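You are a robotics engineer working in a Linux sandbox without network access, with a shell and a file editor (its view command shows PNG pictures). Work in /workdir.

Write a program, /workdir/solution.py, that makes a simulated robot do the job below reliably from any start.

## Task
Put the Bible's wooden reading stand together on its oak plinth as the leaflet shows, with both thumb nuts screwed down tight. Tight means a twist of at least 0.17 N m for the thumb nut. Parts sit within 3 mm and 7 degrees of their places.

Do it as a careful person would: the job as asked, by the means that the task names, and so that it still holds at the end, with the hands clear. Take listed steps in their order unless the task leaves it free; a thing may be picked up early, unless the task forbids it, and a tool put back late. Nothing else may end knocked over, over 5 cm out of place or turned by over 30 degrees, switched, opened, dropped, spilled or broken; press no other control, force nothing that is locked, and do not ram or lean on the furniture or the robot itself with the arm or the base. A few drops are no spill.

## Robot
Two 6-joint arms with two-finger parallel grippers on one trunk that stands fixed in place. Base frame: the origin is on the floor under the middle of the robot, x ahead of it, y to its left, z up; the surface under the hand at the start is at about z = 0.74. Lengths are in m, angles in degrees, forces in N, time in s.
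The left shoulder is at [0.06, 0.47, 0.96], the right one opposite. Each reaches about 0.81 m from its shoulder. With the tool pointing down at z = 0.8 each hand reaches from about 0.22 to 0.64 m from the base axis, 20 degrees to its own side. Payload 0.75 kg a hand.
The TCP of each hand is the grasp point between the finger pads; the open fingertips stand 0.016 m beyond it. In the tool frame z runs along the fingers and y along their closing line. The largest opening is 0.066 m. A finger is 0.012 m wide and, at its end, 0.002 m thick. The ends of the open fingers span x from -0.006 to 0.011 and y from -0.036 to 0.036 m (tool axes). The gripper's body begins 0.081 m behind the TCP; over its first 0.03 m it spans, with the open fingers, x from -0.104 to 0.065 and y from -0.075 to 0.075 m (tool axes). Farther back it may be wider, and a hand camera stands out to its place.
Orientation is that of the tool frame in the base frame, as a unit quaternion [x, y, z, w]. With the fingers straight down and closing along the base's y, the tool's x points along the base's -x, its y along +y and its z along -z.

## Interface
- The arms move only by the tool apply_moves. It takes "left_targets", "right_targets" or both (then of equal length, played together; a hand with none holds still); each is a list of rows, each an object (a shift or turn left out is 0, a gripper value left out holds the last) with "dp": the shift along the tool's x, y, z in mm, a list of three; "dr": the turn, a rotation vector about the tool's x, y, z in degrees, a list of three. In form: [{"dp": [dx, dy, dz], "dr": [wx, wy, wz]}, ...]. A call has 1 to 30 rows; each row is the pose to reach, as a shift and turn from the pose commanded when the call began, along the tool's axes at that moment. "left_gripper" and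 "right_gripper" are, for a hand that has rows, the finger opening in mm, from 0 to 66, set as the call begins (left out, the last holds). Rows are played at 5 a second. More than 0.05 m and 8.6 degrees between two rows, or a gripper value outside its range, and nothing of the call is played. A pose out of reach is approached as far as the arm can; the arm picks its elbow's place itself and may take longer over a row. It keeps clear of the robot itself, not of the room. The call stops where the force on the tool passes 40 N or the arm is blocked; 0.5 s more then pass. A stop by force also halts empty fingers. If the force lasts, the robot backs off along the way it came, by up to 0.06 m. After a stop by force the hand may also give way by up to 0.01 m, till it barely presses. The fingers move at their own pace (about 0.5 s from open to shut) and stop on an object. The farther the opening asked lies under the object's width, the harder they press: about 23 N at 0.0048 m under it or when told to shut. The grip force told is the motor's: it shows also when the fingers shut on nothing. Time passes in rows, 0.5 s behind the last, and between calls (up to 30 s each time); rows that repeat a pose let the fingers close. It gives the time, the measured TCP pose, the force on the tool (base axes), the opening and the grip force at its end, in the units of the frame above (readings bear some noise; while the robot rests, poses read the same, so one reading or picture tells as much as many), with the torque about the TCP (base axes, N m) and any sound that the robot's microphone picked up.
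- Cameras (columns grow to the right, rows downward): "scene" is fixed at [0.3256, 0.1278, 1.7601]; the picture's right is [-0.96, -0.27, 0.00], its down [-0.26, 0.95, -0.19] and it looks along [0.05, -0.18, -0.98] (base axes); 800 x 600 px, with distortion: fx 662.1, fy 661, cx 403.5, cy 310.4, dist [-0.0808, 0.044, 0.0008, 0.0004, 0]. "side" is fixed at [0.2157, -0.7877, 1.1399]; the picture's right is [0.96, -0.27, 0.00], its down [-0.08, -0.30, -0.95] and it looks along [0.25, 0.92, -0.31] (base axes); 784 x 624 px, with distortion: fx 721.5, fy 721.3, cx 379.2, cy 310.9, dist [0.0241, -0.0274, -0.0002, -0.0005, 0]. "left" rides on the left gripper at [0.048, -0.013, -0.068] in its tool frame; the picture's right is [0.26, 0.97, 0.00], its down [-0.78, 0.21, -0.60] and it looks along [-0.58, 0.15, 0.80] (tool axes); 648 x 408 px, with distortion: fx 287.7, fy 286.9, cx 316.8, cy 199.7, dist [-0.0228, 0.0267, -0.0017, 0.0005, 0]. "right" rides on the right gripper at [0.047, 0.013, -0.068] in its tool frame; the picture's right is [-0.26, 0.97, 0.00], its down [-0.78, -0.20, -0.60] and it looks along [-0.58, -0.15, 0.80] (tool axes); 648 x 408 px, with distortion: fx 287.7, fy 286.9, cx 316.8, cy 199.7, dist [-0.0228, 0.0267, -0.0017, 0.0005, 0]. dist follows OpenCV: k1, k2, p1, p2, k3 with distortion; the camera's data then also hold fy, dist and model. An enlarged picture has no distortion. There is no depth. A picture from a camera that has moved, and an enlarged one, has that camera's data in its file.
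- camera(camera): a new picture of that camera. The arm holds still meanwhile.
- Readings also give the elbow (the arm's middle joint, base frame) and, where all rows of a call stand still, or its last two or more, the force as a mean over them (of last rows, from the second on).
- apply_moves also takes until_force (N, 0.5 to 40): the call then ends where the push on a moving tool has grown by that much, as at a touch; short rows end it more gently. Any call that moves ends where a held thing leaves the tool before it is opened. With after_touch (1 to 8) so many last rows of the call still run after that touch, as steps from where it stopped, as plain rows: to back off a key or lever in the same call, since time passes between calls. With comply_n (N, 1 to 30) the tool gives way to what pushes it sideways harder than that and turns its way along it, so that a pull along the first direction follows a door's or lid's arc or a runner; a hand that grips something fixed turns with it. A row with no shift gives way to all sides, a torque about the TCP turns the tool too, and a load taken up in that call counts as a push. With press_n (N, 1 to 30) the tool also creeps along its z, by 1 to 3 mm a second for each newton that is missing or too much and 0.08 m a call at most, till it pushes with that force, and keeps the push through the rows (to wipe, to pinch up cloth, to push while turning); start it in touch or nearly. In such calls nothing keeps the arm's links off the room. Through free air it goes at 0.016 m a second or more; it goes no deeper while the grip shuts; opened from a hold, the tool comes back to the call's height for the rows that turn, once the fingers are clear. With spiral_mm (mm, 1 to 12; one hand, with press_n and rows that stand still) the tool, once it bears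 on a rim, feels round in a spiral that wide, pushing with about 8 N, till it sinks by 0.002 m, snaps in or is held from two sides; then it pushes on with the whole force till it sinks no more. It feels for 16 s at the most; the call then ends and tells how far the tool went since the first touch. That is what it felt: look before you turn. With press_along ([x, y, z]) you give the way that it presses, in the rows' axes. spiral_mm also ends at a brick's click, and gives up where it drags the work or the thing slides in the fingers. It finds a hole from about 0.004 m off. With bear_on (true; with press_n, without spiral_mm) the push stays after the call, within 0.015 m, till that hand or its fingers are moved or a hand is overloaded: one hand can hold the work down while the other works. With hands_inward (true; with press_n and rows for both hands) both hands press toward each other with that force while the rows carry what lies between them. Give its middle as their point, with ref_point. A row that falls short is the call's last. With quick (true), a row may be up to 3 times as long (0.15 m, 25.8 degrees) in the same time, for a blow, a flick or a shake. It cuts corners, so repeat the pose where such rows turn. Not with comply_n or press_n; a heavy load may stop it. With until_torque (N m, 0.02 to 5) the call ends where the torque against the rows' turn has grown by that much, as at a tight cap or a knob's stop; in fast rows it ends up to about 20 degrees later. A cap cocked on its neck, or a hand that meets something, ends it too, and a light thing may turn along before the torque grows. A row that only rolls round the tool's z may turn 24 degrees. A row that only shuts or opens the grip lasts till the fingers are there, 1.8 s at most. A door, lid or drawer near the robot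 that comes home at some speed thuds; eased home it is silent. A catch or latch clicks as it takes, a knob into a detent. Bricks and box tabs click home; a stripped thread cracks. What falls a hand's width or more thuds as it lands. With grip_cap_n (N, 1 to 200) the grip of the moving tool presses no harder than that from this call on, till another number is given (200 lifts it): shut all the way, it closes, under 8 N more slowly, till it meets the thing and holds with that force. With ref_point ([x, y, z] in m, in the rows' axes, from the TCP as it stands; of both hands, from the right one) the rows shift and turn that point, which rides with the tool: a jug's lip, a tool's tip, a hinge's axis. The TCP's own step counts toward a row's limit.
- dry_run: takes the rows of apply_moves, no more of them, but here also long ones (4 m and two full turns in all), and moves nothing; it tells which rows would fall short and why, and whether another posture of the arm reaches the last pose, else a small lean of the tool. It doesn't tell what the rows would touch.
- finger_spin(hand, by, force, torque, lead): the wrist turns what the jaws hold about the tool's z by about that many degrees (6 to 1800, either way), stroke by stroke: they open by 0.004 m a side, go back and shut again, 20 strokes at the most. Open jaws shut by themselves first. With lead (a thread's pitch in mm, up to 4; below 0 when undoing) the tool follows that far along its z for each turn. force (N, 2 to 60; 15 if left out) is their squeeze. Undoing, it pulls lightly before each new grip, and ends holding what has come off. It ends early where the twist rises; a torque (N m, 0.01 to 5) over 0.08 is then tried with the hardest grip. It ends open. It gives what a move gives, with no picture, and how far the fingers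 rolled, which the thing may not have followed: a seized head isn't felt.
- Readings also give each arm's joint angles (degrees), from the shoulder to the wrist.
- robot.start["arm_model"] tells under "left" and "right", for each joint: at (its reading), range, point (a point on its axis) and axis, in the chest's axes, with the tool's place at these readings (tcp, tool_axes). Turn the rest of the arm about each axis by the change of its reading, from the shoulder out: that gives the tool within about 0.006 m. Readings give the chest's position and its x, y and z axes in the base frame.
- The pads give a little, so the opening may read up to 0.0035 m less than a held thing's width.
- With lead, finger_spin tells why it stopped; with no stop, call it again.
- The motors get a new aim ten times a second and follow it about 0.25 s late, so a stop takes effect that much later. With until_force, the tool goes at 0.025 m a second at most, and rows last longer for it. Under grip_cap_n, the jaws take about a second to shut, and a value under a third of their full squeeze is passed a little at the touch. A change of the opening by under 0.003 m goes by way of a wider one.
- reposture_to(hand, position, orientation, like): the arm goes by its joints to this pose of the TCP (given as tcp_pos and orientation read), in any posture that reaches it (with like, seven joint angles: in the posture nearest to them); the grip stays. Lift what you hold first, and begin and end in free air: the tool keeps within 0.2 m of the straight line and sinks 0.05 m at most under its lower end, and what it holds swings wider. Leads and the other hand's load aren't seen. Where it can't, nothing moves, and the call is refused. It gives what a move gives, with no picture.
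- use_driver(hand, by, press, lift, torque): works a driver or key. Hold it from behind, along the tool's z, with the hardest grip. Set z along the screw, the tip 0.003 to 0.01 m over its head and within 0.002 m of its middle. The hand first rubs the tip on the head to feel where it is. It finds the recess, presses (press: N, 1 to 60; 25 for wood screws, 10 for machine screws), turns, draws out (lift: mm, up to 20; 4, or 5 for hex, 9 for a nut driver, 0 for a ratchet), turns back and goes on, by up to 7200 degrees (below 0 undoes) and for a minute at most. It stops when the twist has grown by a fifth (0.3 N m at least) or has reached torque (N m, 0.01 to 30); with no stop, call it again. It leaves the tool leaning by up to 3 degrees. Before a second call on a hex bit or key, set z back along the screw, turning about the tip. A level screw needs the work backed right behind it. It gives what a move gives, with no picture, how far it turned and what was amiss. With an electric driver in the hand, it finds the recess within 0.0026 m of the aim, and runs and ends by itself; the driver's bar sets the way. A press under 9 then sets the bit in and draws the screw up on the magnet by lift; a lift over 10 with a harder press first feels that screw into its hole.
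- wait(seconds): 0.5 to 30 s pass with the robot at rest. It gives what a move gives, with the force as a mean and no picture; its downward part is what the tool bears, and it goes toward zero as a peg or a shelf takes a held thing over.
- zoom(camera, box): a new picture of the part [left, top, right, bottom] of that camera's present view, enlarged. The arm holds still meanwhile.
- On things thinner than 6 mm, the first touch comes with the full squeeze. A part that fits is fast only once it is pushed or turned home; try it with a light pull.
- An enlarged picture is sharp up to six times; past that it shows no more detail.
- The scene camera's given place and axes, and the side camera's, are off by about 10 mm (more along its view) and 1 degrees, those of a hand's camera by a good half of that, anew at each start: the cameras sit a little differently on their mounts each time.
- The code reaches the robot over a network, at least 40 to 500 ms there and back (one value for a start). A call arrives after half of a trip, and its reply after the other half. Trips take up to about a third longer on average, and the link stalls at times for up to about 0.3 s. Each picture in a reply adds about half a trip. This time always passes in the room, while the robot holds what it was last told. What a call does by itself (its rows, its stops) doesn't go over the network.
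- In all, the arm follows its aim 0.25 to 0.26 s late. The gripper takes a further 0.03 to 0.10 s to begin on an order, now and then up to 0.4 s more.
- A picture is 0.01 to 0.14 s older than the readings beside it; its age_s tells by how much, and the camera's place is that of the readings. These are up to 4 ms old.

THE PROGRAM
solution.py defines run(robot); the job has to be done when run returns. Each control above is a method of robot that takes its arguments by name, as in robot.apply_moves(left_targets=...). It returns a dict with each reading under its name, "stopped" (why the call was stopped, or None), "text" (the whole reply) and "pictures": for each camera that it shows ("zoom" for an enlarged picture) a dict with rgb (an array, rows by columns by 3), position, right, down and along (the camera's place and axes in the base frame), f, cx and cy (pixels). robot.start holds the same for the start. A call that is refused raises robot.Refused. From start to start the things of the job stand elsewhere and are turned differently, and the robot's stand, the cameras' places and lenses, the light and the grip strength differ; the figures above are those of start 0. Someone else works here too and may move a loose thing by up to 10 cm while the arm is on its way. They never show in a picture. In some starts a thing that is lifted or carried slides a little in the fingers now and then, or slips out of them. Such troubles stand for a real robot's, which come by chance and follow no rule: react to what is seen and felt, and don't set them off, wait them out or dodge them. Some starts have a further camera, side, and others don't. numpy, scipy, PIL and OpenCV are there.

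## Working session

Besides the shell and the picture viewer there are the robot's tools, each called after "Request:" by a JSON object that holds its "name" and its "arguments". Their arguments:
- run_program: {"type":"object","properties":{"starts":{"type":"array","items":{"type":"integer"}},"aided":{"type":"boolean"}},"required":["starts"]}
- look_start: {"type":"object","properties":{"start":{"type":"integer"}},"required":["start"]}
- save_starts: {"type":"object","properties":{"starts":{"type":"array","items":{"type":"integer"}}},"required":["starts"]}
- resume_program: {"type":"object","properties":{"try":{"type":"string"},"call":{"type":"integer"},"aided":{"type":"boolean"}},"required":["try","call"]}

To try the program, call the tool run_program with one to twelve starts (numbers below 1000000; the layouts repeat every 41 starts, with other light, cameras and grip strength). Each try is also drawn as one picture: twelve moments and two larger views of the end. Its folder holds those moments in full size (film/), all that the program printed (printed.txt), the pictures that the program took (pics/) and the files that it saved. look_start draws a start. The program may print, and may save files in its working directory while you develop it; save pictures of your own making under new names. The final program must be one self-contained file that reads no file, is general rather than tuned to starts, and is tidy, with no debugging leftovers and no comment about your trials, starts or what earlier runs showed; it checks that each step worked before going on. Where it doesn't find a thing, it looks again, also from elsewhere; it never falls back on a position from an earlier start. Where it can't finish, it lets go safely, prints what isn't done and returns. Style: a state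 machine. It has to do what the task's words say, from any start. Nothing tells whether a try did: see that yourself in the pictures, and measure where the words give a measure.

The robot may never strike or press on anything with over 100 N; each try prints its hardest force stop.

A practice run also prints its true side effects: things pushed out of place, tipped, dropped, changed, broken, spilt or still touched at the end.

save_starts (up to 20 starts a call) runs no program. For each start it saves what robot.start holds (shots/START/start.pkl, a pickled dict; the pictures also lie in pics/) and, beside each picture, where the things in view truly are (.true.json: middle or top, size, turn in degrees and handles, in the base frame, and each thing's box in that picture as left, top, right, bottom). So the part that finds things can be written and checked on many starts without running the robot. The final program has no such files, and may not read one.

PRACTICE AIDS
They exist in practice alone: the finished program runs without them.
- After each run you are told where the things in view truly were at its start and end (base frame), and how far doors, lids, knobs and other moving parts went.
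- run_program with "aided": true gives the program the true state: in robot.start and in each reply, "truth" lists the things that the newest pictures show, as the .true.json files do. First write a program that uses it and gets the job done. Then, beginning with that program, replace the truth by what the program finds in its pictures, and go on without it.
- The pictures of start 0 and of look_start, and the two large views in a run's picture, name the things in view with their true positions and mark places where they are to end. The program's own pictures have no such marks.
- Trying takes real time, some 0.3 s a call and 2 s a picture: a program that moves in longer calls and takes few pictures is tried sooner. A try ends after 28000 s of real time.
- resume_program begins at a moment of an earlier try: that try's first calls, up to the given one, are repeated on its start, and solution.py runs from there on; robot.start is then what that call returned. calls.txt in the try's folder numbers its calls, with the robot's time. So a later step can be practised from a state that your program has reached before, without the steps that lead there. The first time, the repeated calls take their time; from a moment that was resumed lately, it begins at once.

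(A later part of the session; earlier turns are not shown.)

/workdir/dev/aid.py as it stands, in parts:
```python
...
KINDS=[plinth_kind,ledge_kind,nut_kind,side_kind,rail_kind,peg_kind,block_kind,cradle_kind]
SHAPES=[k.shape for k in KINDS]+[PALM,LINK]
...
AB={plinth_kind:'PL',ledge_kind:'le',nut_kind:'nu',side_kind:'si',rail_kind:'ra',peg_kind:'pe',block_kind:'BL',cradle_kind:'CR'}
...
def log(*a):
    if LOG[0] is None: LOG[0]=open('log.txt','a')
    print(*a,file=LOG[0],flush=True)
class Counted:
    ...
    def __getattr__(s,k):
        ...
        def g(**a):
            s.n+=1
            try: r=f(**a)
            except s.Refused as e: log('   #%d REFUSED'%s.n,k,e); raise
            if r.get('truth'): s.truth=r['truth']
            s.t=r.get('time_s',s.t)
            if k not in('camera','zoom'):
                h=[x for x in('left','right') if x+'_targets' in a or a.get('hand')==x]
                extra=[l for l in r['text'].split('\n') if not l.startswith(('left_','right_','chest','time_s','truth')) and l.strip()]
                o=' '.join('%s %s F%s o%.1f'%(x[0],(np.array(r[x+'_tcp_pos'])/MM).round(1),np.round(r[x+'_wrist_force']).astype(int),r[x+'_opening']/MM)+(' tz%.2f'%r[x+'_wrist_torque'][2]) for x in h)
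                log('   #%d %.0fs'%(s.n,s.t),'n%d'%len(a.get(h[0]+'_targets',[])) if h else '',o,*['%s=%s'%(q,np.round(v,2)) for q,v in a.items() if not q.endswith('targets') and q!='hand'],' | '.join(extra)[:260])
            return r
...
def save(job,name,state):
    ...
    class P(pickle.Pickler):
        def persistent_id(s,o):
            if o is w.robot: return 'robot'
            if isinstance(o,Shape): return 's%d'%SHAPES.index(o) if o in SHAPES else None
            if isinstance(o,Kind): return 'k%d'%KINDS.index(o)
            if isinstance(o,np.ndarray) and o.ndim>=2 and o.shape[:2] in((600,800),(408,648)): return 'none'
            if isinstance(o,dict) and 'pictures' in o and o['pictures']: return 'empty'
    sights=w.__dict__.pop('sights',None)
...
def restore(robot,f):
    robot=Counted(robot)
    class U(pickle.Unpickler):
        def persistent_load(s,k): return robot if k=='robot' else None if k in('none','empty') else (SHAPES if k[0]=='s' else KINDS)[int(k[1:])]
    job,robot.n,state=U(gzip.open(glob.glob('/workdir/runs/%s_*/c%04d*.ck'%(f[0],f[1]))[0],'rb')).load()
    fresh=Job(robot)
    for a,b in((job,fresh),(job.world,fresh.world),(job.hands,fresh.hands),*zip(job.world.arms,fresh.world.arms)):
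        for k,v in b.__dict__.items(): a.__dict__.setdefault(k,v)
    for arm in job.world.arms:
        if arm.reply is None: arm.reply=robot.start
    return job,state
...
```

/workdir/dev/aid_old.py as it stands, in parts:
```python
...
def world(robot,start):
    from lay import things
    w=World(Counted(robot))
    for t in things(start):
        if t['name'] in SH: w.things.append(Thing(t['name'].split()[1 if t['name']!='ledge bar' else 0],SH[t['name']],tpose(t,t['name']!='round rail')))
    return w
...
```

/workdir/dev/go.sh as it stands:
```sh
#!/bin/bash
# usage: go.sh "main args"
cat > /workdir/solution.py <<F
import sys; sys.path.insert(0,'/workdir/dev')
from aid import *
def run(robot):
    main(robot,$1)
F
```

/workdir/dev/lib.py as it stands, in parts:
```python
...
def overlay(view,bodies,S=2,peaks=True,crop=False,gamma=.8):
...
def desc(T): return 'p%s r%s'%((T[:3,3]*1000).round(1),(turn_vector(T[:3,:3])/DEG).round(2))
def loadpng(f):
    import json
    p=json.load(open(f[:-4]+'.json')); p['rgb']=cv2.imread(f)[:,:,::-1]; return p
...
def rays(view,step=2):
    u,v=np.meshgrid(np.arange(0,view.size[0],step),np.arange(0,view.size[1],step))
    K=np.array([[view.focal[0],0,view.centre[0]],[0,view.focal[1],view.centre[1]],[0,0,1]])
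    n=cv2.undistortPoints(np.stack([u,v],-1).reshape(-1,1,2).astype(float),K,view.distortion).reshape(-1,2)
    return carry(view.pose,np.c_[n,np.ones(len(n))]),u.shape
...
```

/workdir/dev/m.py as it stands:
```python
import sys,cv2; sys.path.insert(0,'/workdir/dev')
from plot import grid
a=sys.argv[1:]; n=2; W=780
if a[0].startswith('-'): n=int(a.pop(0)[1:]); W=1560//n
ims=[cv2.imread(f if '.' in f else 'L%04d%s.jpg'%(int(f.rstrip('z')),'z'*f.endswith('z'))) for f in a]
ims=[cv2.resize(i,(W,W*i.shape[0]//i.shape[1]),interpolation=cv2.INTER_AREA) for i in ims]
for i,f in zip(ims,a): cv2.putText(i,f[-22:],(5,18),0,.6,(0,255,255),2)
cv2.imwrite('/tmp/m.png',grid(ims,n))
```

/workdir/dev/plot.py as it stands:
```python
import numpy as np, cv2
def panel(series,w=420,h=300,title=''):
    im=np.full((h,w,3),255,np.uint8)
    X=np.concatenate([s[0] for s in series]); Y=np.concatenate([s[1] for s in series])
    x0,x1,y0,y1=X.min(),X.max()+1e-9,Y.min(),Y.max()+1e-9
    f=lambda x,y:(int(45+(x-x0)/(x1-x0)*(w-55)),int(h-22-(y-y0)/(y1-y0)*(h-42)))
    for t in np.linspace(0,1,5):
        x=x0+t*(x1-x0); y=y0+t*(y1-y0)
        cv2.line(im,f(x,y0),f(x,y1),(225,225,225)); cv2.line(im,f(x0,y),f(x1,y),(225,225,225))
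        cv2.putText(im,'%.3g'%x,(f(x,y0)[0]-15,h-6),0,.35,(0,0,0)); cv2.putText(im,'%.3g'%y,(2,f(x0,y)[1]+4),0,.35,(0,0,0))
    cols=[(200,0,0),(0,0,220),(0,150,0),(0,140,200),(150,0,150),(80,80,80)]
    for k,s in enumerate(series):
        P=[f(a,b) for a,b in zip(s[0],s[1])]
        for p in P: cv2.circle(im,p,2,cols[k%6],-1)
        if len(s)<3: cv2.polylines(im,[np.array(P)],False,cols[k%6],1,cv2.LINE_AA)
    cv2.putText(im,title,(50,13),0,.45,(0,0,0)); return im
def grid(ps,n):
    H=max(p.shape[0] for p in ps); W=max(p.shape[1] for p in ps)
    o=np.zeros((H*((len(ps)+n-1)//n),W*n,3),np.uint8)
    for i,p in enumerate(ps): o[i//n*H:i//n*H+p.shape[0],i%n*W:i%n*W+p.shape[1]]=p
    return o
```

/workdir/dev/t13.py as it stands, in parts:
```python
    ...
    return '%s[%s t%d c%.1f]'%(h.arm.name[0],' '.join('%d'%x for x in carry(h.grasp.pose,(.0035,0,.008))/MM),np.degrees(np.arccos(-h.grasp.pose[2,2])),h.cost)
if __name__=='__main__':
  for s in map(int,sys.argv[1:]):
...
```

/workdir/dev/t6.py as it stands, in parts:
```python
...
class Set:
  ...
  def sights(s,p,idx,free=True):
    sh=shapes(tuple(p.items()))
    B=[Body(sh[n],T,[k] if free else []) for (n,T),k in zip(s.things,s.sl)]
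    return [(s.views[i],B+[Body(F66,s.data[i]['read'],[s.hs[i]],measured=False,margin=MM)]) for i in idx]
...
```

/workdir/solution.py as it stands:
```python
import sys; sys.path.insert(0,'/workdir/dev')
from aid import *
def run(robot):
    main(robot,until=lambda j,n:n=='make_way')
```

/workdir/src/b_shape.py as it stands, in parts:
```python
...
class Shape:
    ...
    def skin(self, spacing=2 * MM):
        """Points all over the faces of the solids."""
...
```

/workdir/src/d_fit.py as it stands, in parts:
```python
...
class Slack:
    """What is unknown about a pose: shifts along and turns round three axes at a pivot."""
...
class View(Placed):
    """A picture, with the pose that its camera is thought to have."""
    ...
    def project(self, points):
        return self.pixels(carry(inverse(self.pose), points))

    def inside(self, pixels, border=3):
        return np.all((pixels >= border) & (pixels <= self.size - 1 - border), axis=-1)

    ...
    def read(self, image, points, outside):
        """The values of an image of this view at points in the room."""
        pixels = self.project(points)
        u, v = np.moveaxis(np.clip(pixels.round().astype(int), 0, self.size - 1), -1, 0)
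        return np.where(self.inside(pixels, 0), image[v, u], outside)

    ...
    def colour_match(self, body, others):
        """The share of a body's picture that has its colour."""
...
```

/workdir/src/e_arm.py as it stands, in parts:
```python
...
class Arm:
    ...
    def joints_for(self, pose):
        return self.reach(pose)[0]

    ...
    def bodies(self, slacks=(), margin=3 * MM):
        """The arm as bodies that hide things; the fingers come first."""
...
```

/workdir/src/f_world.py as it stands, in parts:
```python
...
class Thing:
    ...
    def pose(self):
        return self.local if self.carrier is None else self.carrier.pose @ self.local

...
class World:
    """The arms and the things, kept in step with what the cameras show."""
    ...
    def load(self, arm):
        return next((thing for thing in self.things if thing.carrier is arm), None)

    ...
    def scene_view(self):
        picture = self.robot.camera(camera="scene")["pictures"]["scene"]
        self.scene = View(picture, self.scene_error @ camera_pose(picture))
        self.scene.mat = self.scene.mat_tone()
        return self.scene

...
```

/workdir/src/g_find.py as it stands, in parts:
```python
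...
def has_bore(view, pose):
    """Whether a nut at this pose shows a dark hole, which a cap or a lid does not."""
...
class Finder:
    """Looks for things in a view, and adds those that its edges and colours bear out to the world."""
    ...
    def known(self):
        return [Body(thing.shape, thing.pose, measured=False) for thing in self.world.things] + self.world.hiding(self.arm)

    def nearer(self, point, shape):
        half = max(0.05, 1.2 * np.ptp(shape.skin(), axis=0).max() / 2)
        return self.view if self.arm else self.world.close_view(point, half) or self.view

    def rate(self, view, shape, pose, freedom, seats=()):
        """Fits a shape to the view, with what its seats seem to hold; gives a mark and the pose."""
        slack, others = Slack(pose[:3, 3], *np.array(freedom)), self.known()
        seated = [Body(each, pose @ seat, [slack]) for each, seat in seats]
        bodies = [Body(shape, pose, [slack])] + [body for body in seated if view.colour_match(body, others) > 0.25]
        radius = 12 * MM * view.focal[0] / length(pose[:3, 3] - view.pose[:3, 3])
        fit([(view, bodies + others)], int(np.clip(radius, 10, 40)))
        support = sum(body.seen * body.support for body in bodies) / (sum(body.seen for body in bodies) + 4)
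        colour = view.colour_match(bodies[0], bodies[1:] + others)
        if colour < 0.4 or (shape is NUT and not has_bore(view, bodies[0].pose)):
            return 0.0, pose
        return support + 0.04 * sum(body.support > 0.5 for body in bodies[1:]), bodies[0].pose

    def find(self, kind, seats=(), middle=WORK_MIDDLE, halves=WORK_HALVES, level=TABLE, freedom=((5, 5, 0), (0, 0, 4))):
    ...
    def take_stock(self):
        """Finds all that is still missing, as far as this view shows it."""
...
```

View /tmp/m.png

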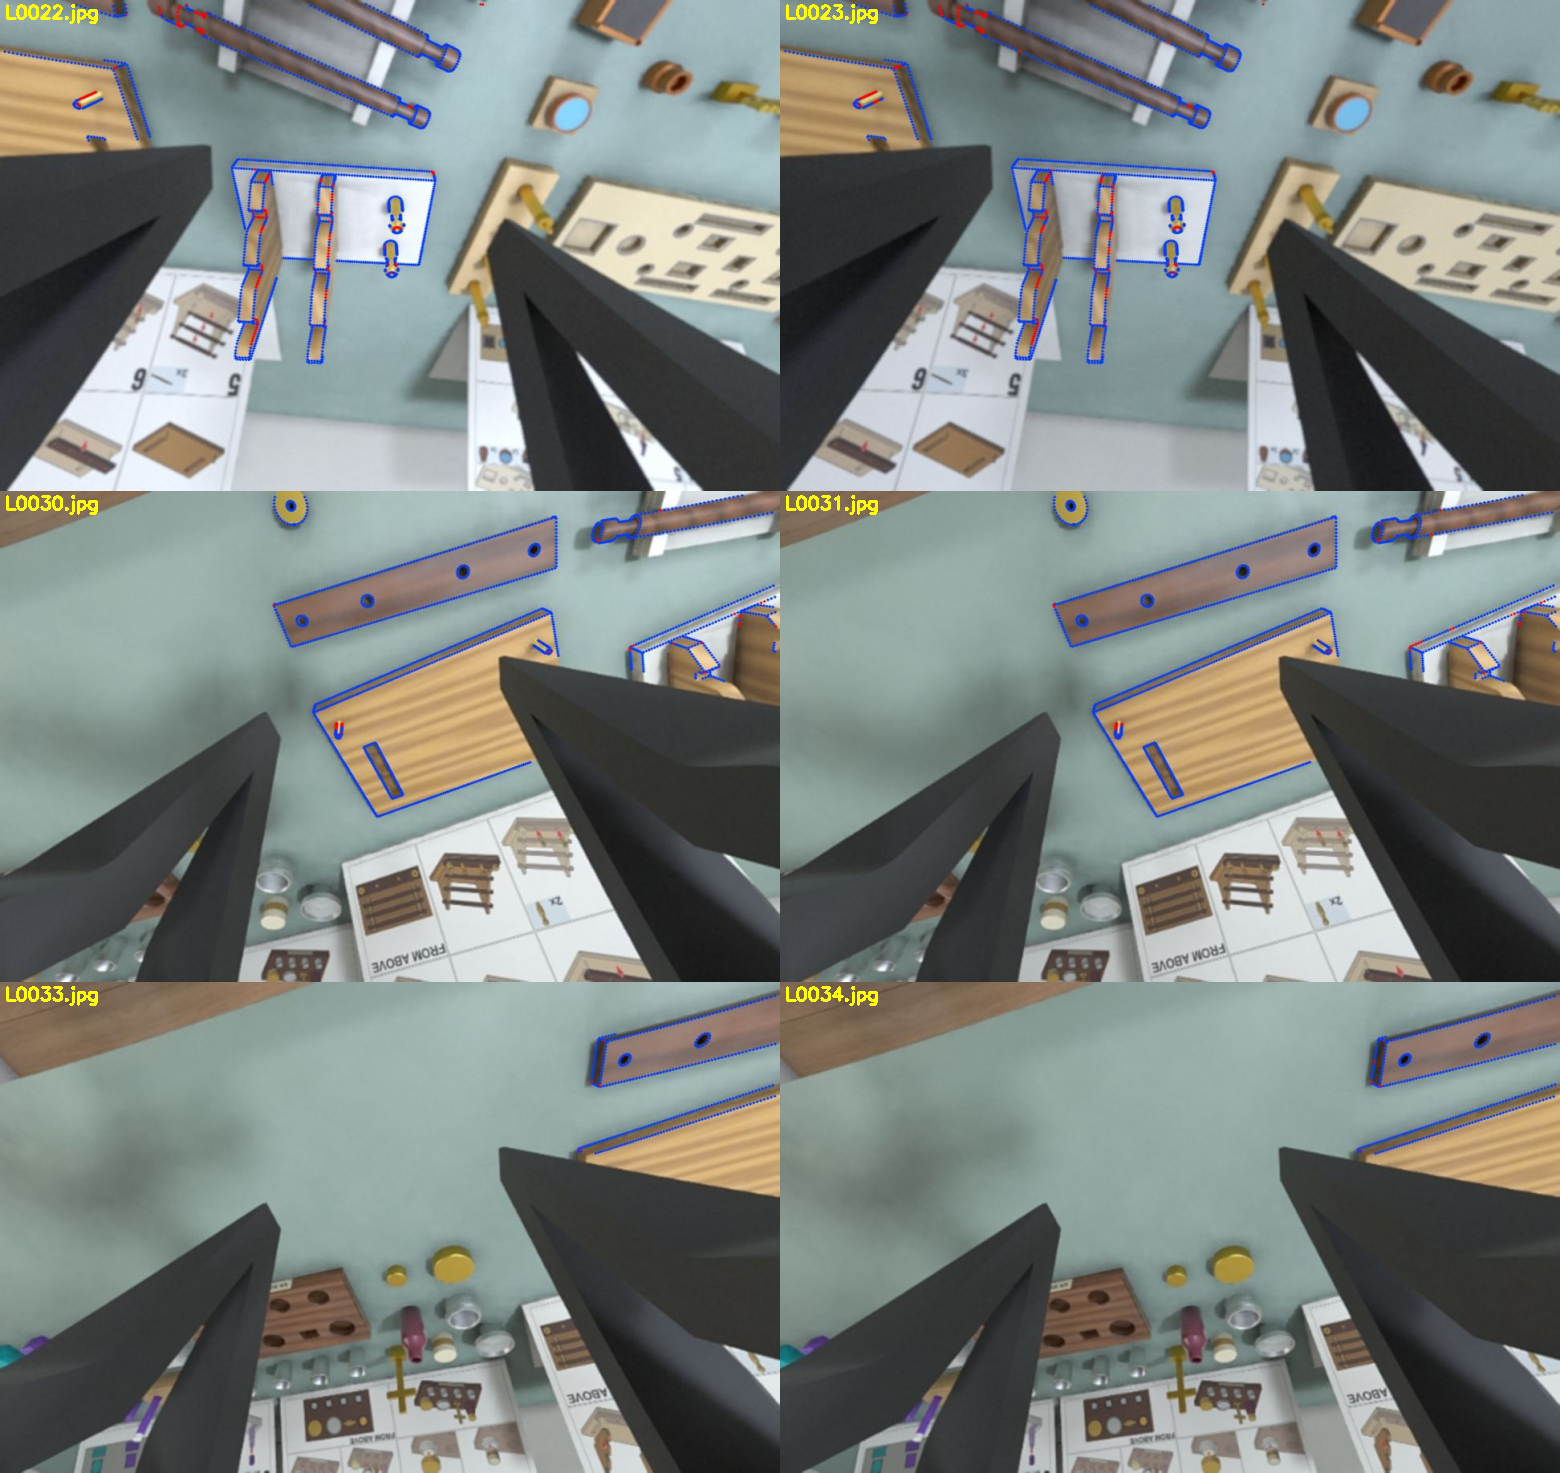

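```bash
cd /workdir/runs/020*; ls pics | grep png | tr '\n' ' '; python3 /workdir/dev/m.py -4 $(ls pics/*.png | grep -E 'zoom|scene' | head -16)
```

```text
000_left.png 000_right.png 000_scene.png 000_side.png 004_scene.png 005_zoom.png 006_zoom.png 007_zoom.png 008_zoom.png 009_zoom.png 010_zoom.png 012_zoom.png 013_zoom.png 014_zoom.png 015_zoom.png 016_zoom.png 017_zoom.png 018_zoom.png 022_left.png 024_left.png 025_left.png 026_left.png 032_right.png 034_right.png 035_right.png 036_right.png 039_right.png 040_right.png 
```

View /tmp/m.png

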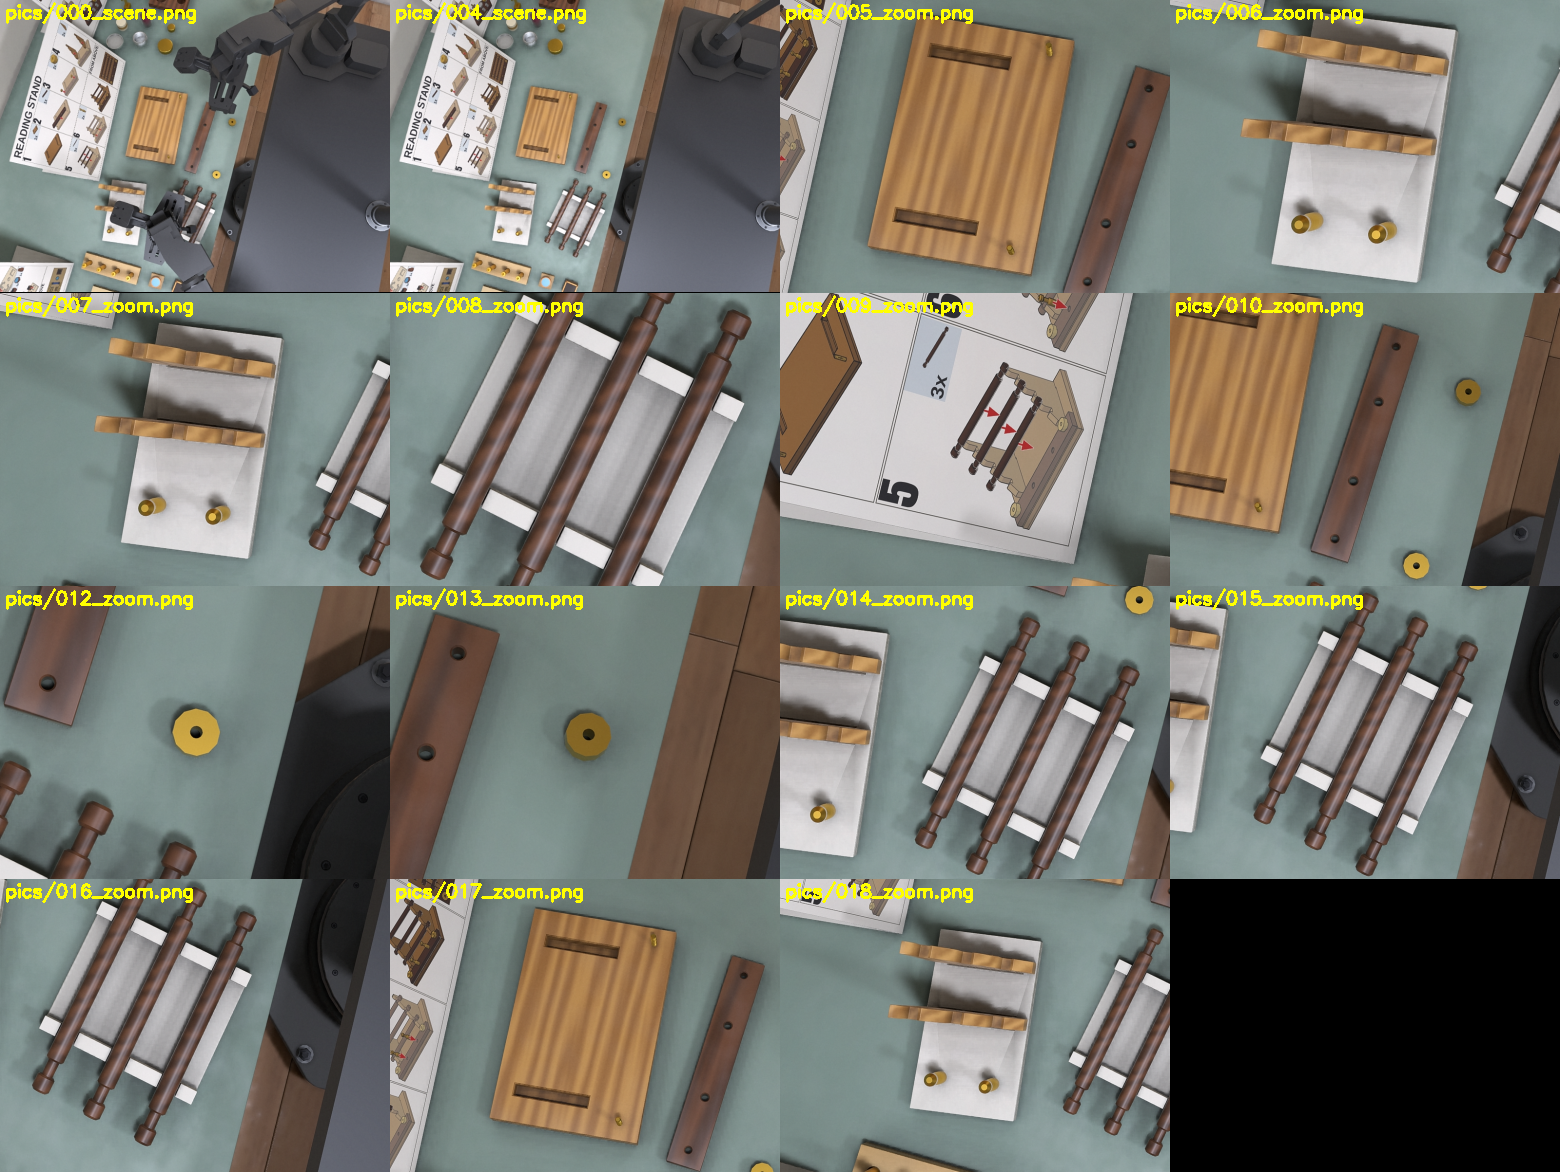

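```bash
cd /workdir/dev; cat > rep.py <<'E'
from aid import *
class Replay:
    """scene pictures of a run; zooms are resampled from the run's own zooms"""
    Refused=KeyError
    def __init__(s,run,k=0):
        s.dir=glob.glob('/workdir/runs/%s_*'%run)[0]; S=int(s.dir.split('start')[-1])
        s.start=pickle.load(open(f'/workdir/shots/{S%41 if S%41<40 else 0}/start.pkl','rb')); s.n=0; s.truth=None
        fs=sorted(glob.glob(s.dir+'/pics/*.png')); sc=[f for f in fs if 'scene' in f][1+k]
        s.scene=loadpng(sc); s.zs=[]
        for f in fs[fs.index(sc)+1:]:
            if 'zoom' not in f: break
            s.zs.append(loadpng(f))
    def camera(s,camera): return {'pictures':{'scene':s.scene}}
    def zoom(s,camera,box):
        v=View(s.scene); c=np.array([(box[0]+box[2])/2,(box[1]+box[3])/2]); f=v.focal[0]*800/(box[2]-box[0])
        K=np.array([[v.focal[0],0,v.centre[0]],[0,v.focal[1],v.centre[1]],[0,0,1]])
        n=cv2.undistortPoints(c.reshape(1,1,2),K,v.distortion).ravel()
        p=dict(s.scene,f=f,fy=f,cx=400-n[0]*f,cy=300-n[1]*f,dist=np.zeros(5),rgb=np.zeros((600,800,3),np.uint8))
        t,sh=rays(View(p),1); t=t.reshape(*sh,3); out=p['rgb']
        for z in [s.scene]+sorted(s.zs,key=lambda z:-abs(np.log(z['f']/f))):
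            zv=View(z); px=zv.project(t).astype(np.float32); m=zv.inside(px,1)
            out[m]=cv2.remap(np.ascontiguousarray(z['rgb']),px[...,0],px[...,1],cv2.INTER_LINEAR)[m]
        return {'pictures':{'zoom':p}}
if __name__=='__main__':
    r=Replay(sys.argv[1]); w=World(r); ims=[]
    for a in w.arms: a.joints=a.joints_for(a.rest)
    _fit=fit; last=[None]
    def spy(sights,*b): last[0]=sights[0]; return _fit(sights,*b)
    fit.__globals__['fit']=spy
    _rate=Finder.rate
    def rate(s,view,shape,pose,*a):
        m,p=_rate(s,view,shape,pose,*a); b=last[0][1]
        print(AB[KINDS[SHAPES.index(shape)]],'%.2f'%m,desc(p),['%d:%.2f'%(x.seen,x.support) for x in b if x.measured],'col %.2f'%view.colour_match(b[0],b[1:]))
        if AB[KINDS[SHAPES.index(shape)]] in sys.argv[2:]: ims.append(overlay(*last[0],S=1))
        return m,p
    Finder.rate=rate
    Finder(w,w.scene_view()).take_stock()
    print([AB[t.kind] for t in w.things])
    if ims: cv2.imwrite('/tmp/m.png',grid(ims[:6],2))
E
python3 rep.py 020 CR
```

```text
PL 0.45 p[ 522.3 -109.7  740. ] r[ 0.    0.   95.51] ['495:0.45'] col 0.92
PL 0.56 p[ 522.3 -109.6  740. ] r[  0.     0.   -84.48] ['477:0.56'] col 0.91
BL 0.36 p[540.4 186.9 740. ] r[ 0.   0.  98.3] ['272:0.50', '126:0.06'] col 0.66
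BL 0.60 p[540.5 186.7 740. ] r[  0.     0.   -81.67] ['268:0.52', '128:0.56', '147:0.58', '21:0.29', '20:0.27'] col 0.81
si 0.64 p[550.3 122.6 746. ] r[  0.     0.   -81.65] ['128:0.66'] col 0.93
si 0.67 p[541.8 181.5 746. ] r[  0.     0.   -81.64] ['147:0.69'] col 0.96
pe 0.63 p[558.5 248.7 746. ] r[  0.     0.   -81.67] ['21:0.75'] col 0.79
pe 0.58 p[503.6 240.7 746. ] r[  0.     0.   -81.67] ['20:0.69'] col 0.82
CR 0.46 p[353.6 153.  740. ] r[ 0.    0.   79.63] ['233:0.31', '163:0.45', '159:0.55', '161:0.44'] col 0.82
CR 0.29 p[360.9 139.3 740. ] r[  0.     0.   169.53] ['200:0.30'] col 0.47
CR 0.30 p[729.1  65.7 740. ] r[ 0.    0.   96.26] ['281:0.31'] col 0.80
CR 0.47 p[718.6  51.8 740. ] r[  -0.     -0.   -173.79] ['314:0.48'] col 0.81
le 0.69 p[ 375.  -106.6  740. ] r[ 0.    0.   88.04] ['270:0.70'] col 0.77
nu 0.70 p[297.   -1.2 740. ] r[ 0.  0. -0.] ['55:0.75'] col 0.94
nu 0.70 p[296.9  -1.7 755. ] r[180.  -0.  -0.] ['55:0.75'] col 0.94
nu 0.69 p[ 291.4 -181.1  740. ] r[0. 0. 0.] ['60:0.73'] col 0.95
nu 0.57 p[ 291.2 -182.3  755. ] r[180.   0.   0.] ['65:0.61'] col 0.96
ra 0.81 p[401.  143.7 748. ] r[ 0.    0.   79.47] ['241:0.83'] col 0.81
ra 0.79 p[353.9 152.5 748. ] r[ 0.    0.   79.47] ['240:0.81'] col 0.82
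ra 0.78 p[306.7 161.2 748. ] r[ 0.    0.   79.46] ['240:0.79'] col 0.79
['PL', 'BL', 'si', 'si', 'pe', 'pe', 'le', 'nu', 'nu', 'ra', 'ra', 'ra']
```

View /tmp/m.png

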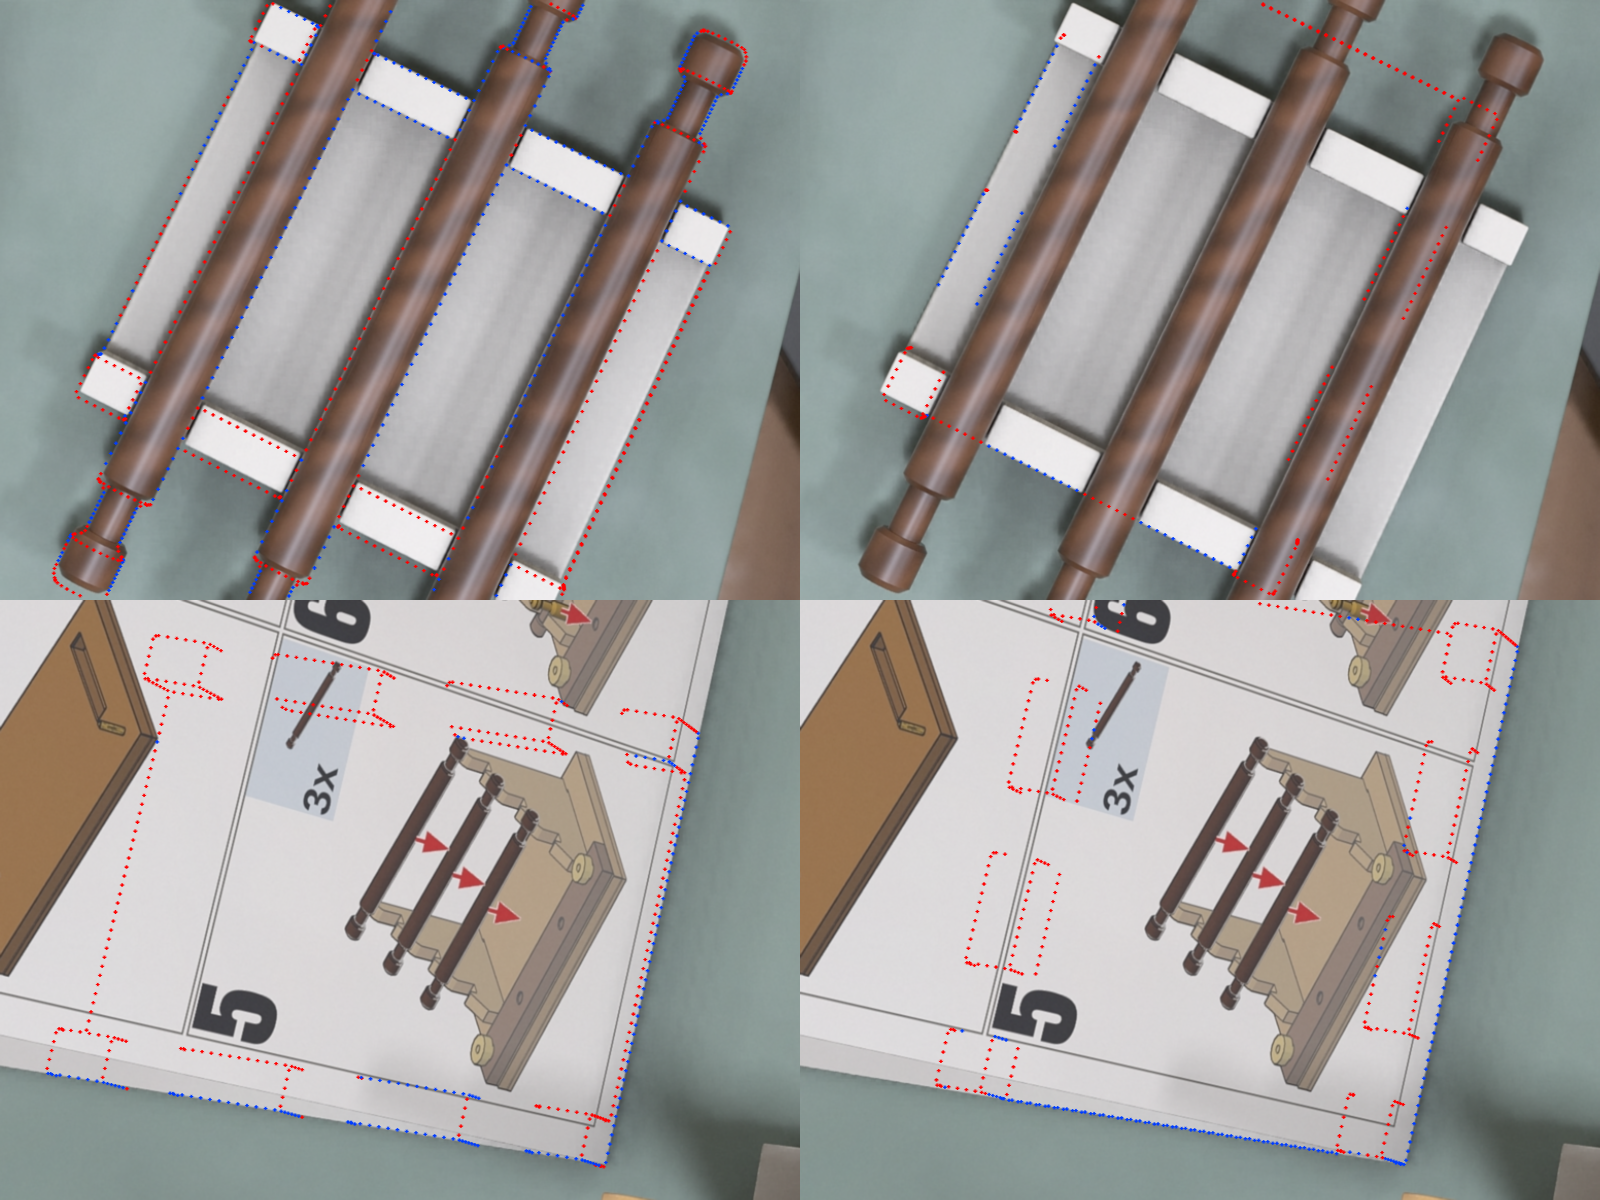

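```bash
cd /workdir; python3 - <<'E'
import re
p='src/g_find.py'; s=open(p).read()
s=s.replace('''        half = max(0.05, 1.2 * np.ptp(shape.skin(), axis=0).max() / 2)
''','''        half = 0.07 if np.ptp(shape.skin(), axis=0).max() < 0.1 else 0.16
''')
s=s.replace('''        slack, others = Slack(pose[:3, 3], *np.array(freedom)), self.known()
''','''        slack, others, view = Slack(pose[:3, 3], *np.array(freedom)), self.known(), copy.copy(view)
        if not (self.arm or self.world.scene_known):
            view.guess, view.slacks = view.pose, [Slack(ORIGIN, 12 * EZ, 0)]
''')
s=s.replace('''        if colour < 0.4 or (shape is NUT and not has_bore(view, bodies[0].pose)):
            return 0.0, pose
        return support + 0.04 * sum(body.support > 0.5 for body in bodies[1:]), bodies[0].pose
''','''        filled = sum(body.support > 0.4 for body in bodies[1:])
        if colour < 0.4 or (seats and not filled) or (shape is NUT and not has_bore(view, bodies[0].pose)):
            return 0.0, pose
        return support + 0.04 * filled, bodies[0].pose
''')
open(p,'w').write(s)
E
cd dev; python3 rep.py 020; ./go.sh "until=lambda j,n:n=='choose'"
```

```text
PL 0.68 p[ 524.8 -110.8  740. ] r[ 0.    0.   95.49] ['449:0.69'] col 0.96
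PL 0.87 p[ 524.7 -110.8  740. ] r[  0.     0.   -84.49] ['433:0.88'] col 0.95
BL 0.00 p[541. 187. 740.] r[  0.   0. 100.] ['272:0.87', '129:0.05'] col 0.66
BL 0.97 p[542.4 186.7 740. ] r[  0.     0.   -81.64] ['268:0.89', '129:0.76', '147:0.74', '21:0.80', '20:0.74'] col 0.79
si 0.77 p[553.4 122.4 746. ] r[  0.     0.   -81.67] ['129:0.79'] col 0.95
si 0.79 p[544.7 182.3 746. ] r[  0.     0.   -81.59] ['147:0.81'] col 0.94
pe 0.68 p[560.8 249.9 746. ] r[  0.     0.   -81.64] ['21:0.80'] col 0.81
pe 0.63 p[505.1 241.7 746. ] r[  0.     0.   -81.64] ['19:0.76'] col 0.83
CR 0.98 p[353.9 152.5 740. ] r[ 0.    0.   79.46] ['240:0.98', '241:0.82', '240:0.82', '240:0.82'] col 0.81
CR 0.00 p[355. 151. 740.] r[  0.   0. 170.] ['240:0.37'] col 0.40
ra 0.82 p[401.2 143.8 760. ] r[ 0.    0.   79.48] ['241:0.83'] col 0.74
ra 0.82 p[353.9 152.6 760. ] r[ 0.    0.   79.45] ['240:0.83'] col 0.76
ra 0.83 p[306.6 161.4 760. ] r[ 0.    0.   79.45] ['240:0.84'] col 0.73
le 0.83 p[ 375.7 -109.7  740. ] r[ 0.    0.   88.02] ['270:0.84'] col 0.74
nu 0.72 p[296.8  -2.  740. ] r[ 0.  0. -0.] ['55:0.77'] col 0.92
nu 0.71 p[296.8  -2.1 755. ] r[180.  -0.  -0.] ['55:0.76'] col 0.96
nu 0.72 p[ 291. -184.  740.] r[0. 0. 0.] ['60:0.77'] col 0.86
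nu 0.60 p[ 291.  -184.7  755. ] r[180.   0.   0.] ['65:0.63'] col 0.89
['PL', 'BL', 'si', 'si', 'pe', 'pe', 'CR', 'ra', 'ra', 'ra', 'le', 'nu', 'nu']
```

Request:
{"name": "run_program", "arguments": {"starts": [0], "aided": true}}

```text
start 0: the program ran to its end; ended at 131 s after 93 calls; force stops 0; side effects: none; picture: runs/021_start0/film.png
truly, at the start (base frame, m): oak plinth middle [0.511, -0.111, 0.762], turned -85.0 degrees; notched side middle [0.531, 0.181, 0.816], turned -82.0 degrees; page peg middle [0.493, 0.241, 0.775], turned -82.0 degrees; notched side middle [0.539, 0.121, 0.816], turned -82.0 degrees; page peg middle [0.549, 0.249, 0.775], turned -82.0 degrees; round rail middle [0.294, 0.161, 0.76], turned -101.0 degrees; round rail middle [0.341, 0.152, 0.76], turned -101.0 degrees; round rail middle [0.388, 0.143, 0.76], turned -101.0 degrees; ledge bar middle [0.362, -0.109, 0.747], turned -92.0 degrees; thumb nut middle [0.283, -0.003, 0.747], turned 46.0 degrees; thumb nut middle [0.276, -0.184, 0.747], turned 6.0 degrees; rail cradle middle [0.341, 0.152, 0.75], turned -101.0 degrees; parts block middle [0.529, 0.185, 0.749], turned -82.0 degrees; pillar middle [0.454, 0.359, 0.786], turned -90.0 degrees; wash basin middle [0.377, 0.359, 0.757], turned -90.0 degrees; pillar middle [0.498, 0.359, 0.786], turned -90.0 degrees
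truly, at the end (base frame, m): oak plinth middle [0.408, -0.22, 0.762], turned -86.0 degrees; notched side middle [0.531, 0.181, 0.816], turned -82.0 degrees; page peg middle [0.493, 0.241, 0.775], turned -82.0 degrees; notched side middle [0.539, 0.121, 0.816], turned -82.0 degrees; page peg middle [0.549, 0.249, 0.775], turned -82.0 degrees; round rail middle [0.294, 0.161, 0.76], turned -101.0 degrees; round rail middle [0.341, 0.152, 0.76], turned -101.0 degrees; round rail middle [0.388, 0.143, 0.76], turned -101.0 degrees; ledge bar middle [0.395, -0.442, 0.747], turned 179.0 degrees; thumb nut middle [0.283, -0.003, 0.747], turned 46.0 degrees; thumb nut middle [0.376, -0.504, 0.747], turned 7.0 degrees; tin lid middle [0.565, -0.39, 0.749], turned 90.0 degrees; flask cap middle [0.565, -0.465, 0.748], turned 90.0 degrees; bread tin middle [0.655, -0.39, 0.755], turned -90.0 degrees; bread table middle [0.34, 0.56, 0.758], turned -94.0 degrees; juice flask middle [0.655, -0.465, 0.779], turned -90.0 degrees
HALT == #93 130s/90s choose
```

```bash
cd /workdir; sed -i "s/if not l.startswith(('left_','right_','chest','time_s','truth')) and l.strip()\]/if not l.startswith(('left_','right_','chest','time_s','truth')) and l.strip() and 'allow a turn' not in l]/" dev/aid.py; cd runs/021*; sed -n '/make_way/,$p' log.txt | sed 's/\(left\|right\) joints allow.*//' | cut -c1-250; ls L*.jpg | tr '\n' ' '
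```

```text
== #32 46s/37s make_way 
== #32 46s/38s route le
== #32 46s/38s pick le r[-3 0 10 t0 c-0.0]
   #33 54s n23 r [ 361.3 -106.   814. ] F[ -9 -11   2] o56.1 tz0.01 right_gripper=56.0 
  L34 r ok 1.3s PL136:0.82/1.0(9 3 -0) BL95:0.70/0.9 si25:0.82/1.0(6 3 0) CR206:0.72/0.5(4 2 0) ra46:0.66/0.8(4 3 -0) ra53:0.60/0.8(4 2 -0) le185:0.86/0.9(7 -0 0)
   #35 56s n4 r [ 361.8 -104.2  777.9] F[2 4 4] o56.1 tz-0.02 
  L36 r ok 0.9s PL97:0.77/1.0(9 4 -0) CR84:0.51/0.4(4 1 0) ra37:0.53/0.8(5 2 -0) ra40:0.54/0.6(4 2 -0) le177:0.87/0.9(7 -1 0)
   #37 58s n2 r [ 362.8 -104.2  765.6] F[-2 -4  3] o56.1 tz0.01 
   #38 59s n2 r [ 363.9 -104.   761.5] F[-3 -3  5] o56.1 tz-0.08 
   #39 60s n2 r [ 363.4 -104.5  758. ] F[ -7 -10   3] o56.1 tz0.06 
   #40 61s n2 r [ 362.8 -104.6  757.9] F[-4 -8  2] o37.3 tz-0.01 right_gripper=0.0 
   #41 64s n10 r [ 361.7 -107.9  794.7] F[ 0  0 -9] o37.3 tz0.02 
  L42 r ok 1.0s PL77:0.84/1.0(10 4 -0) BL23:0.87/0.9 CR54:0.86/0.5(4 2 0) ra16:0.59/0.8(4 2 0) le144:0.79/0.9(7 -1 2) HOLD p[-1.4  0.1 18.4] r[  -0.1  -179.53    0.93]
== #42 64s/47s route le
== #42 64s/48s lay_down le
   #43 71s n27 r [ 395.4 -437.4  787.2] F[2 0 3] o37.3 tz-0.01 
   #44 72s n2 r [ 393.9 -437.4  775.5] F[-8 -3  4] o37.3 tz-0.09 
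  L45 r ok 0.6s le146:0.80/0.9(12 -2 4) HOLD p[-1.4  0.2 18.3] r[  -0.03 -179.69    1.77]
   #46 73s n3 r [ 395.  -437.2  764.5] F[-7 -1  5] o37.3 tz-0.06 
   #47 75s n4 r [ 395.4 -437.6  757. ] F[-13  -1  20] o37.3 tz-0.08 
   #48 76s n2 r [ 396.3 -442.8  756.7] F[-6 -4 20] o55.1 tz0.16 right_gripper=56.0 
   #49 78s n9 r [ 397.5 -443.4  807.2] F[-1  0 -9] o56.4 tz0.03 
  L50 r ok 0.6s le180:0.92/1.0(12 -2 0)
== #50 78s/56s make_way le
== #50 78s/56s route nu
== #50 78s/56s pick nu r[-3 0 12 t0 c0.0]
   #51 82s n11 r [ 282.2 -179.7  817. ] F[-5 -8  2] o42.2 tz0.06 right_gripper=42.0 
  L52 r ok 0.9s PL232:0.86/1.0(9 2 -0) le37:0.95/0.7(14 -2 0) nu59:0.85/1.0(10 -1 0)
   #53 84s n4 r [ 278.  -178.5  781. ] F[1 3 4] o42.2 tz0.01 
  L54 r ok 0.6s PL112:0.81/1.0(8 2 -0) nu67:0.83/1.0(10 -1 0)
   #55 86s n3 r [ 277.5 -178.1  767.3] F[2 3 4] o42.2 tz-0.07 
   #56 87s n2 r [ 276.9 -178.9  763.6] F[ 0 -1  4] o42.2 tz-0.09 
   #57 88s n2 r [ 276.9 -179.5  759.9] F[-3 -4  3] o42.2 tz-0.01 
   #58 89s n2 r [ 277.4 -178.   760. ] F[-1 -1  3] o23.8 tz0.05 right_gripper=0.0 
   #59 91s n5 r [ 277.9 -178.4  780.1] F[ 1  0 -8] o23.8 tz0.05 
  L60 r ok 0.7s PL100:0.80/0.9(9 2 -0) nu38:0.88/1.0(9 -0 -1) HOLD p[-0.2  0.2 20.8] r[  -0.01 -178.71   -0.27]
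== #60 91s/63s route nu
== #60 91s/63s lay_down nu
   #61 92s n2 r [ 277.9 -178.6  789.9] F[ 0  1 -8] o23.8 tz0.06 
   #62 96s n16 r [ 378.6 -501.8  793.6] F[11  0 -6] o23.8 tz0.00 
   #63 97s n2 r [ 378.2 -501.9  780.6] F[0 0 5] o23.8 tz-0.08 
  L64 r ok 0.6s le71:0.67/0.9(13 -2 0) nu38:0.92/1.0(15 -3 1) HOLD p[-0.3  0.2 20.9] r[  -0.01 -178.61   -0.49]
   #65 99s n3 r [ 377.5 -502.2  767.6] F[-4  0  3] o23.8 tz0.08 
   #66 100s n4 r [ 377.3 -501.9  760.5] F[-7  1 13] o23.8 tz-0.07 
   #67 102s n2 r [ 376.8 -503.1  758.5] F[-4  0  4] o41.6 tz-0.10 right_gripper=42.0 
   #68 104s n9 r [ 377.3 -505.6  807.7] F[ 0  0 -9] o41.6 tz-0.01 
  L69 r ok 0.6s le73:0.73/0.9(14 -2 0) nu61:0.83/1.0(15 -3 1)
== #69 104s/70s make_way nu
== #69 104s/71s slide 
   #70 108s n16 r [ 523.7 -210.6  820. ] F[-7 -4  3] o35.6 tz-0.06 right_gripper=35.7 
  L71 r ok 0.9s PL104:0.94/1.0(8 2 -0)
   #72 110s n4 r [ 522.3 -211.4  786. ] F[1 1 4] o35.6 tz-0.06 
  L73 r ok 0.7s PL101:0.91/1.0(8 1 -0)
   #74 112s n2 r [ 521.  -214.1  772.4] F[-5 -2  4] o35.6 tz0.01 
   #75 113s n2 r [ 523.1 -213.9  768.9] F[5 3 3] o35.6 tz-0.04 
   #76 114s n2 r [ 521.2 -212.8  767.4] F[-4 -3  3] o35.6 tz0.04 
   #77 115s n2 r [ 521.3 -212.4  767.3] F[0 0 3] o28.4 tz-0.01 right_gripper=0.0 
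   #78 117s n7 r [ 493.5 -234.4  767.2] F[11  9 -7] o28.4 tz-0.24 
  L80 r ok 1.7s PL369:0.92/1.0(6 2 -0) nu7:1.00/1.0(6 1 0)
   #81 120s n7 r [ 469.9 -263.6  767.3] F[15  9 -8] o28.4 tz-0.41 
  L83 r ok 1.6s PL426:0.94/1.0(7 2 -0) le13:0.95/0.6(9 -0 0)
   #84 123s n7 r [ 442.  -291.4  769.2] F[ 12   7 -12] o28.4 tz-0.34 
  L86 r ok 1.8s PL434:0.94/1.0(6 1 -1) le38:0.86/0.7(8 1 0)
   #87 126s n7 r [ 415.5 -320.7  770.2] F[ 12   7 -10] o28.4 tz-0.44 
  L89 r ok 1.5s PL443:0.93/1.0(7 0 -1) le111:0.82/0.8(8 1 0)
   #90 128s n2 r [ 415.6 -321.3  770.6] F[ 8  4 -8] o35.3 tz-0.06 right_gripper=35.7 
   #91 130s n9 r [ 417.8 -325.3  822.4] F[-1 -1 -6] o35.3 tz-0.04 
  L93 r ok 1.8s PL530:0.93/1.0(7 1 -0) le173:0.83/0.8(8 0 0)
== #93 130s/90s make_way 
== #93 130s/90s choose 
L0019.jpg L0020.jpg L0027.jpg L0028.jpg L0030.jpg L0031.jpg L0034.jpg L0036.jpg L0042.jpg L0045.jpg L0050.jpg L0052.jpg L0054.jpg L0060.jpg L0064.jpg L0069.jpg L0071.jpg L0073.jpg L0080.jpg L0080z.jpg L0083.jpg L0083z.jpg L0086.jpg L0086z.jpg L0089.jpg L0089z.jpg L0093.jpg L0093z.jpg 
```

```bash
cd /workdir; dev/go.sh "('021',93),until=lambda j,n:n=='pick' and j.step==3"
```

```text
(no output)
```

Request:
{"name": "resume_program", "arguments": {"try": "021_start0", "call": 93, "aided": true}}

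```text
start 0: the program ran to its end; ended at 201 s after 43 calls; force stops 0; side effects: st nut0 is still touched; picture: runs/022_start0/film.png
truly, at the start (base frame, m): oak plinth middle [0.511, -0.111, 0.762], turned -85.0 degrees; notched side middle [0.531, 0.181, 0.816], turned -82.0 degrees; page peg middle [0.493, 0.241, 0.775], turned -82.0 degrees; notched side middle [0.539, 0.121, 0.816], turned -82.0 degrees; page peg middle [0.549, 0.249, 0.775], turned -82.0 degrees; round rail middle [0.294, 0.161, 0.76], turned -101.0 degrees; round rail middle [0.341, 0.152, 0.76], turned -101.0 degrees; round rail middle [0.388, 0.143, 0.76], turned -101.0 degrees; ledge bar middle [0.362, -0.109, 0.747], turned -92.0 degrees; thumb nut middle [0.283, -0.003, 0.747], turned 46.0 degrees; thumb nut middle [0.276, -0.184, 0.747], turned 6.0 degrees; rail cradle middle [0.341, 0.152, 0.75], turned -101.0 degrees; parts block middle [0.529, 0.185, 0.749], turned -82.0 degrees; pillar middle [0.454, 0.359, 0.786], turned -90.0 degrees; wash basin middle [0.377, 0.359, 0.757], turned -90.0 degrees; pillar middle [0.498, 0.359, 0.786], turned -90.0 degrees
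truly, at the end (base frame, m): oak plinth middle [0.409, -0.22, 0.762], turned -86.0 degrees; notched side middle [0.531, 0.181, 0.816], turned -82.0 degrees; page peg middle [0.493, 0.241, 0.775], turned -82.0 degrees; notched side middle [0.539, 0.121, 0.816], turned -82.0 degrees; page peg middle [0.549, 0.249, 0.775], turned -82.0 degrees; round rail middle [0.294, 0.161, 0.76], turned -101.0 degrees; round rail middle [0.341, 0.152, 0.76], turned -101.0 degrees; round rail middle [0.388, 0.143, 0.76], turned -101.0 degrees; ledge bar middle [0.352, -0.223, 0.766], turned 94.0 degrees; thumb nut middle [0.342, -0.12, 0.812], turned 49.0 degrees; thumb nut middle [0.376, -0.504, 0.747], turned 7.0 degrees; bread table middle [0.34, 0.56, 0.758], turned -94.0 degrees; rail cradle middle [0.341, 0.152, 0.75], turned -101.0 degrees; lampstand middle [0.34, 0.49, 0.767], turned -84.0 degrees; basin foot middle [0.34, 0.425, 0.754], turned -90.0 degrees; tabernacle base middle [0.495, 0.587, 0.749], turned -90.0 degrees
#136 insert: Trouble: the right camera does not show the plinth where it should be
Not done: thumb nut, thumb nut, notched side, notched side, round rail, round rail, round rail, page peg, page peg (the right camera does not show the plinth where it should be).
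```

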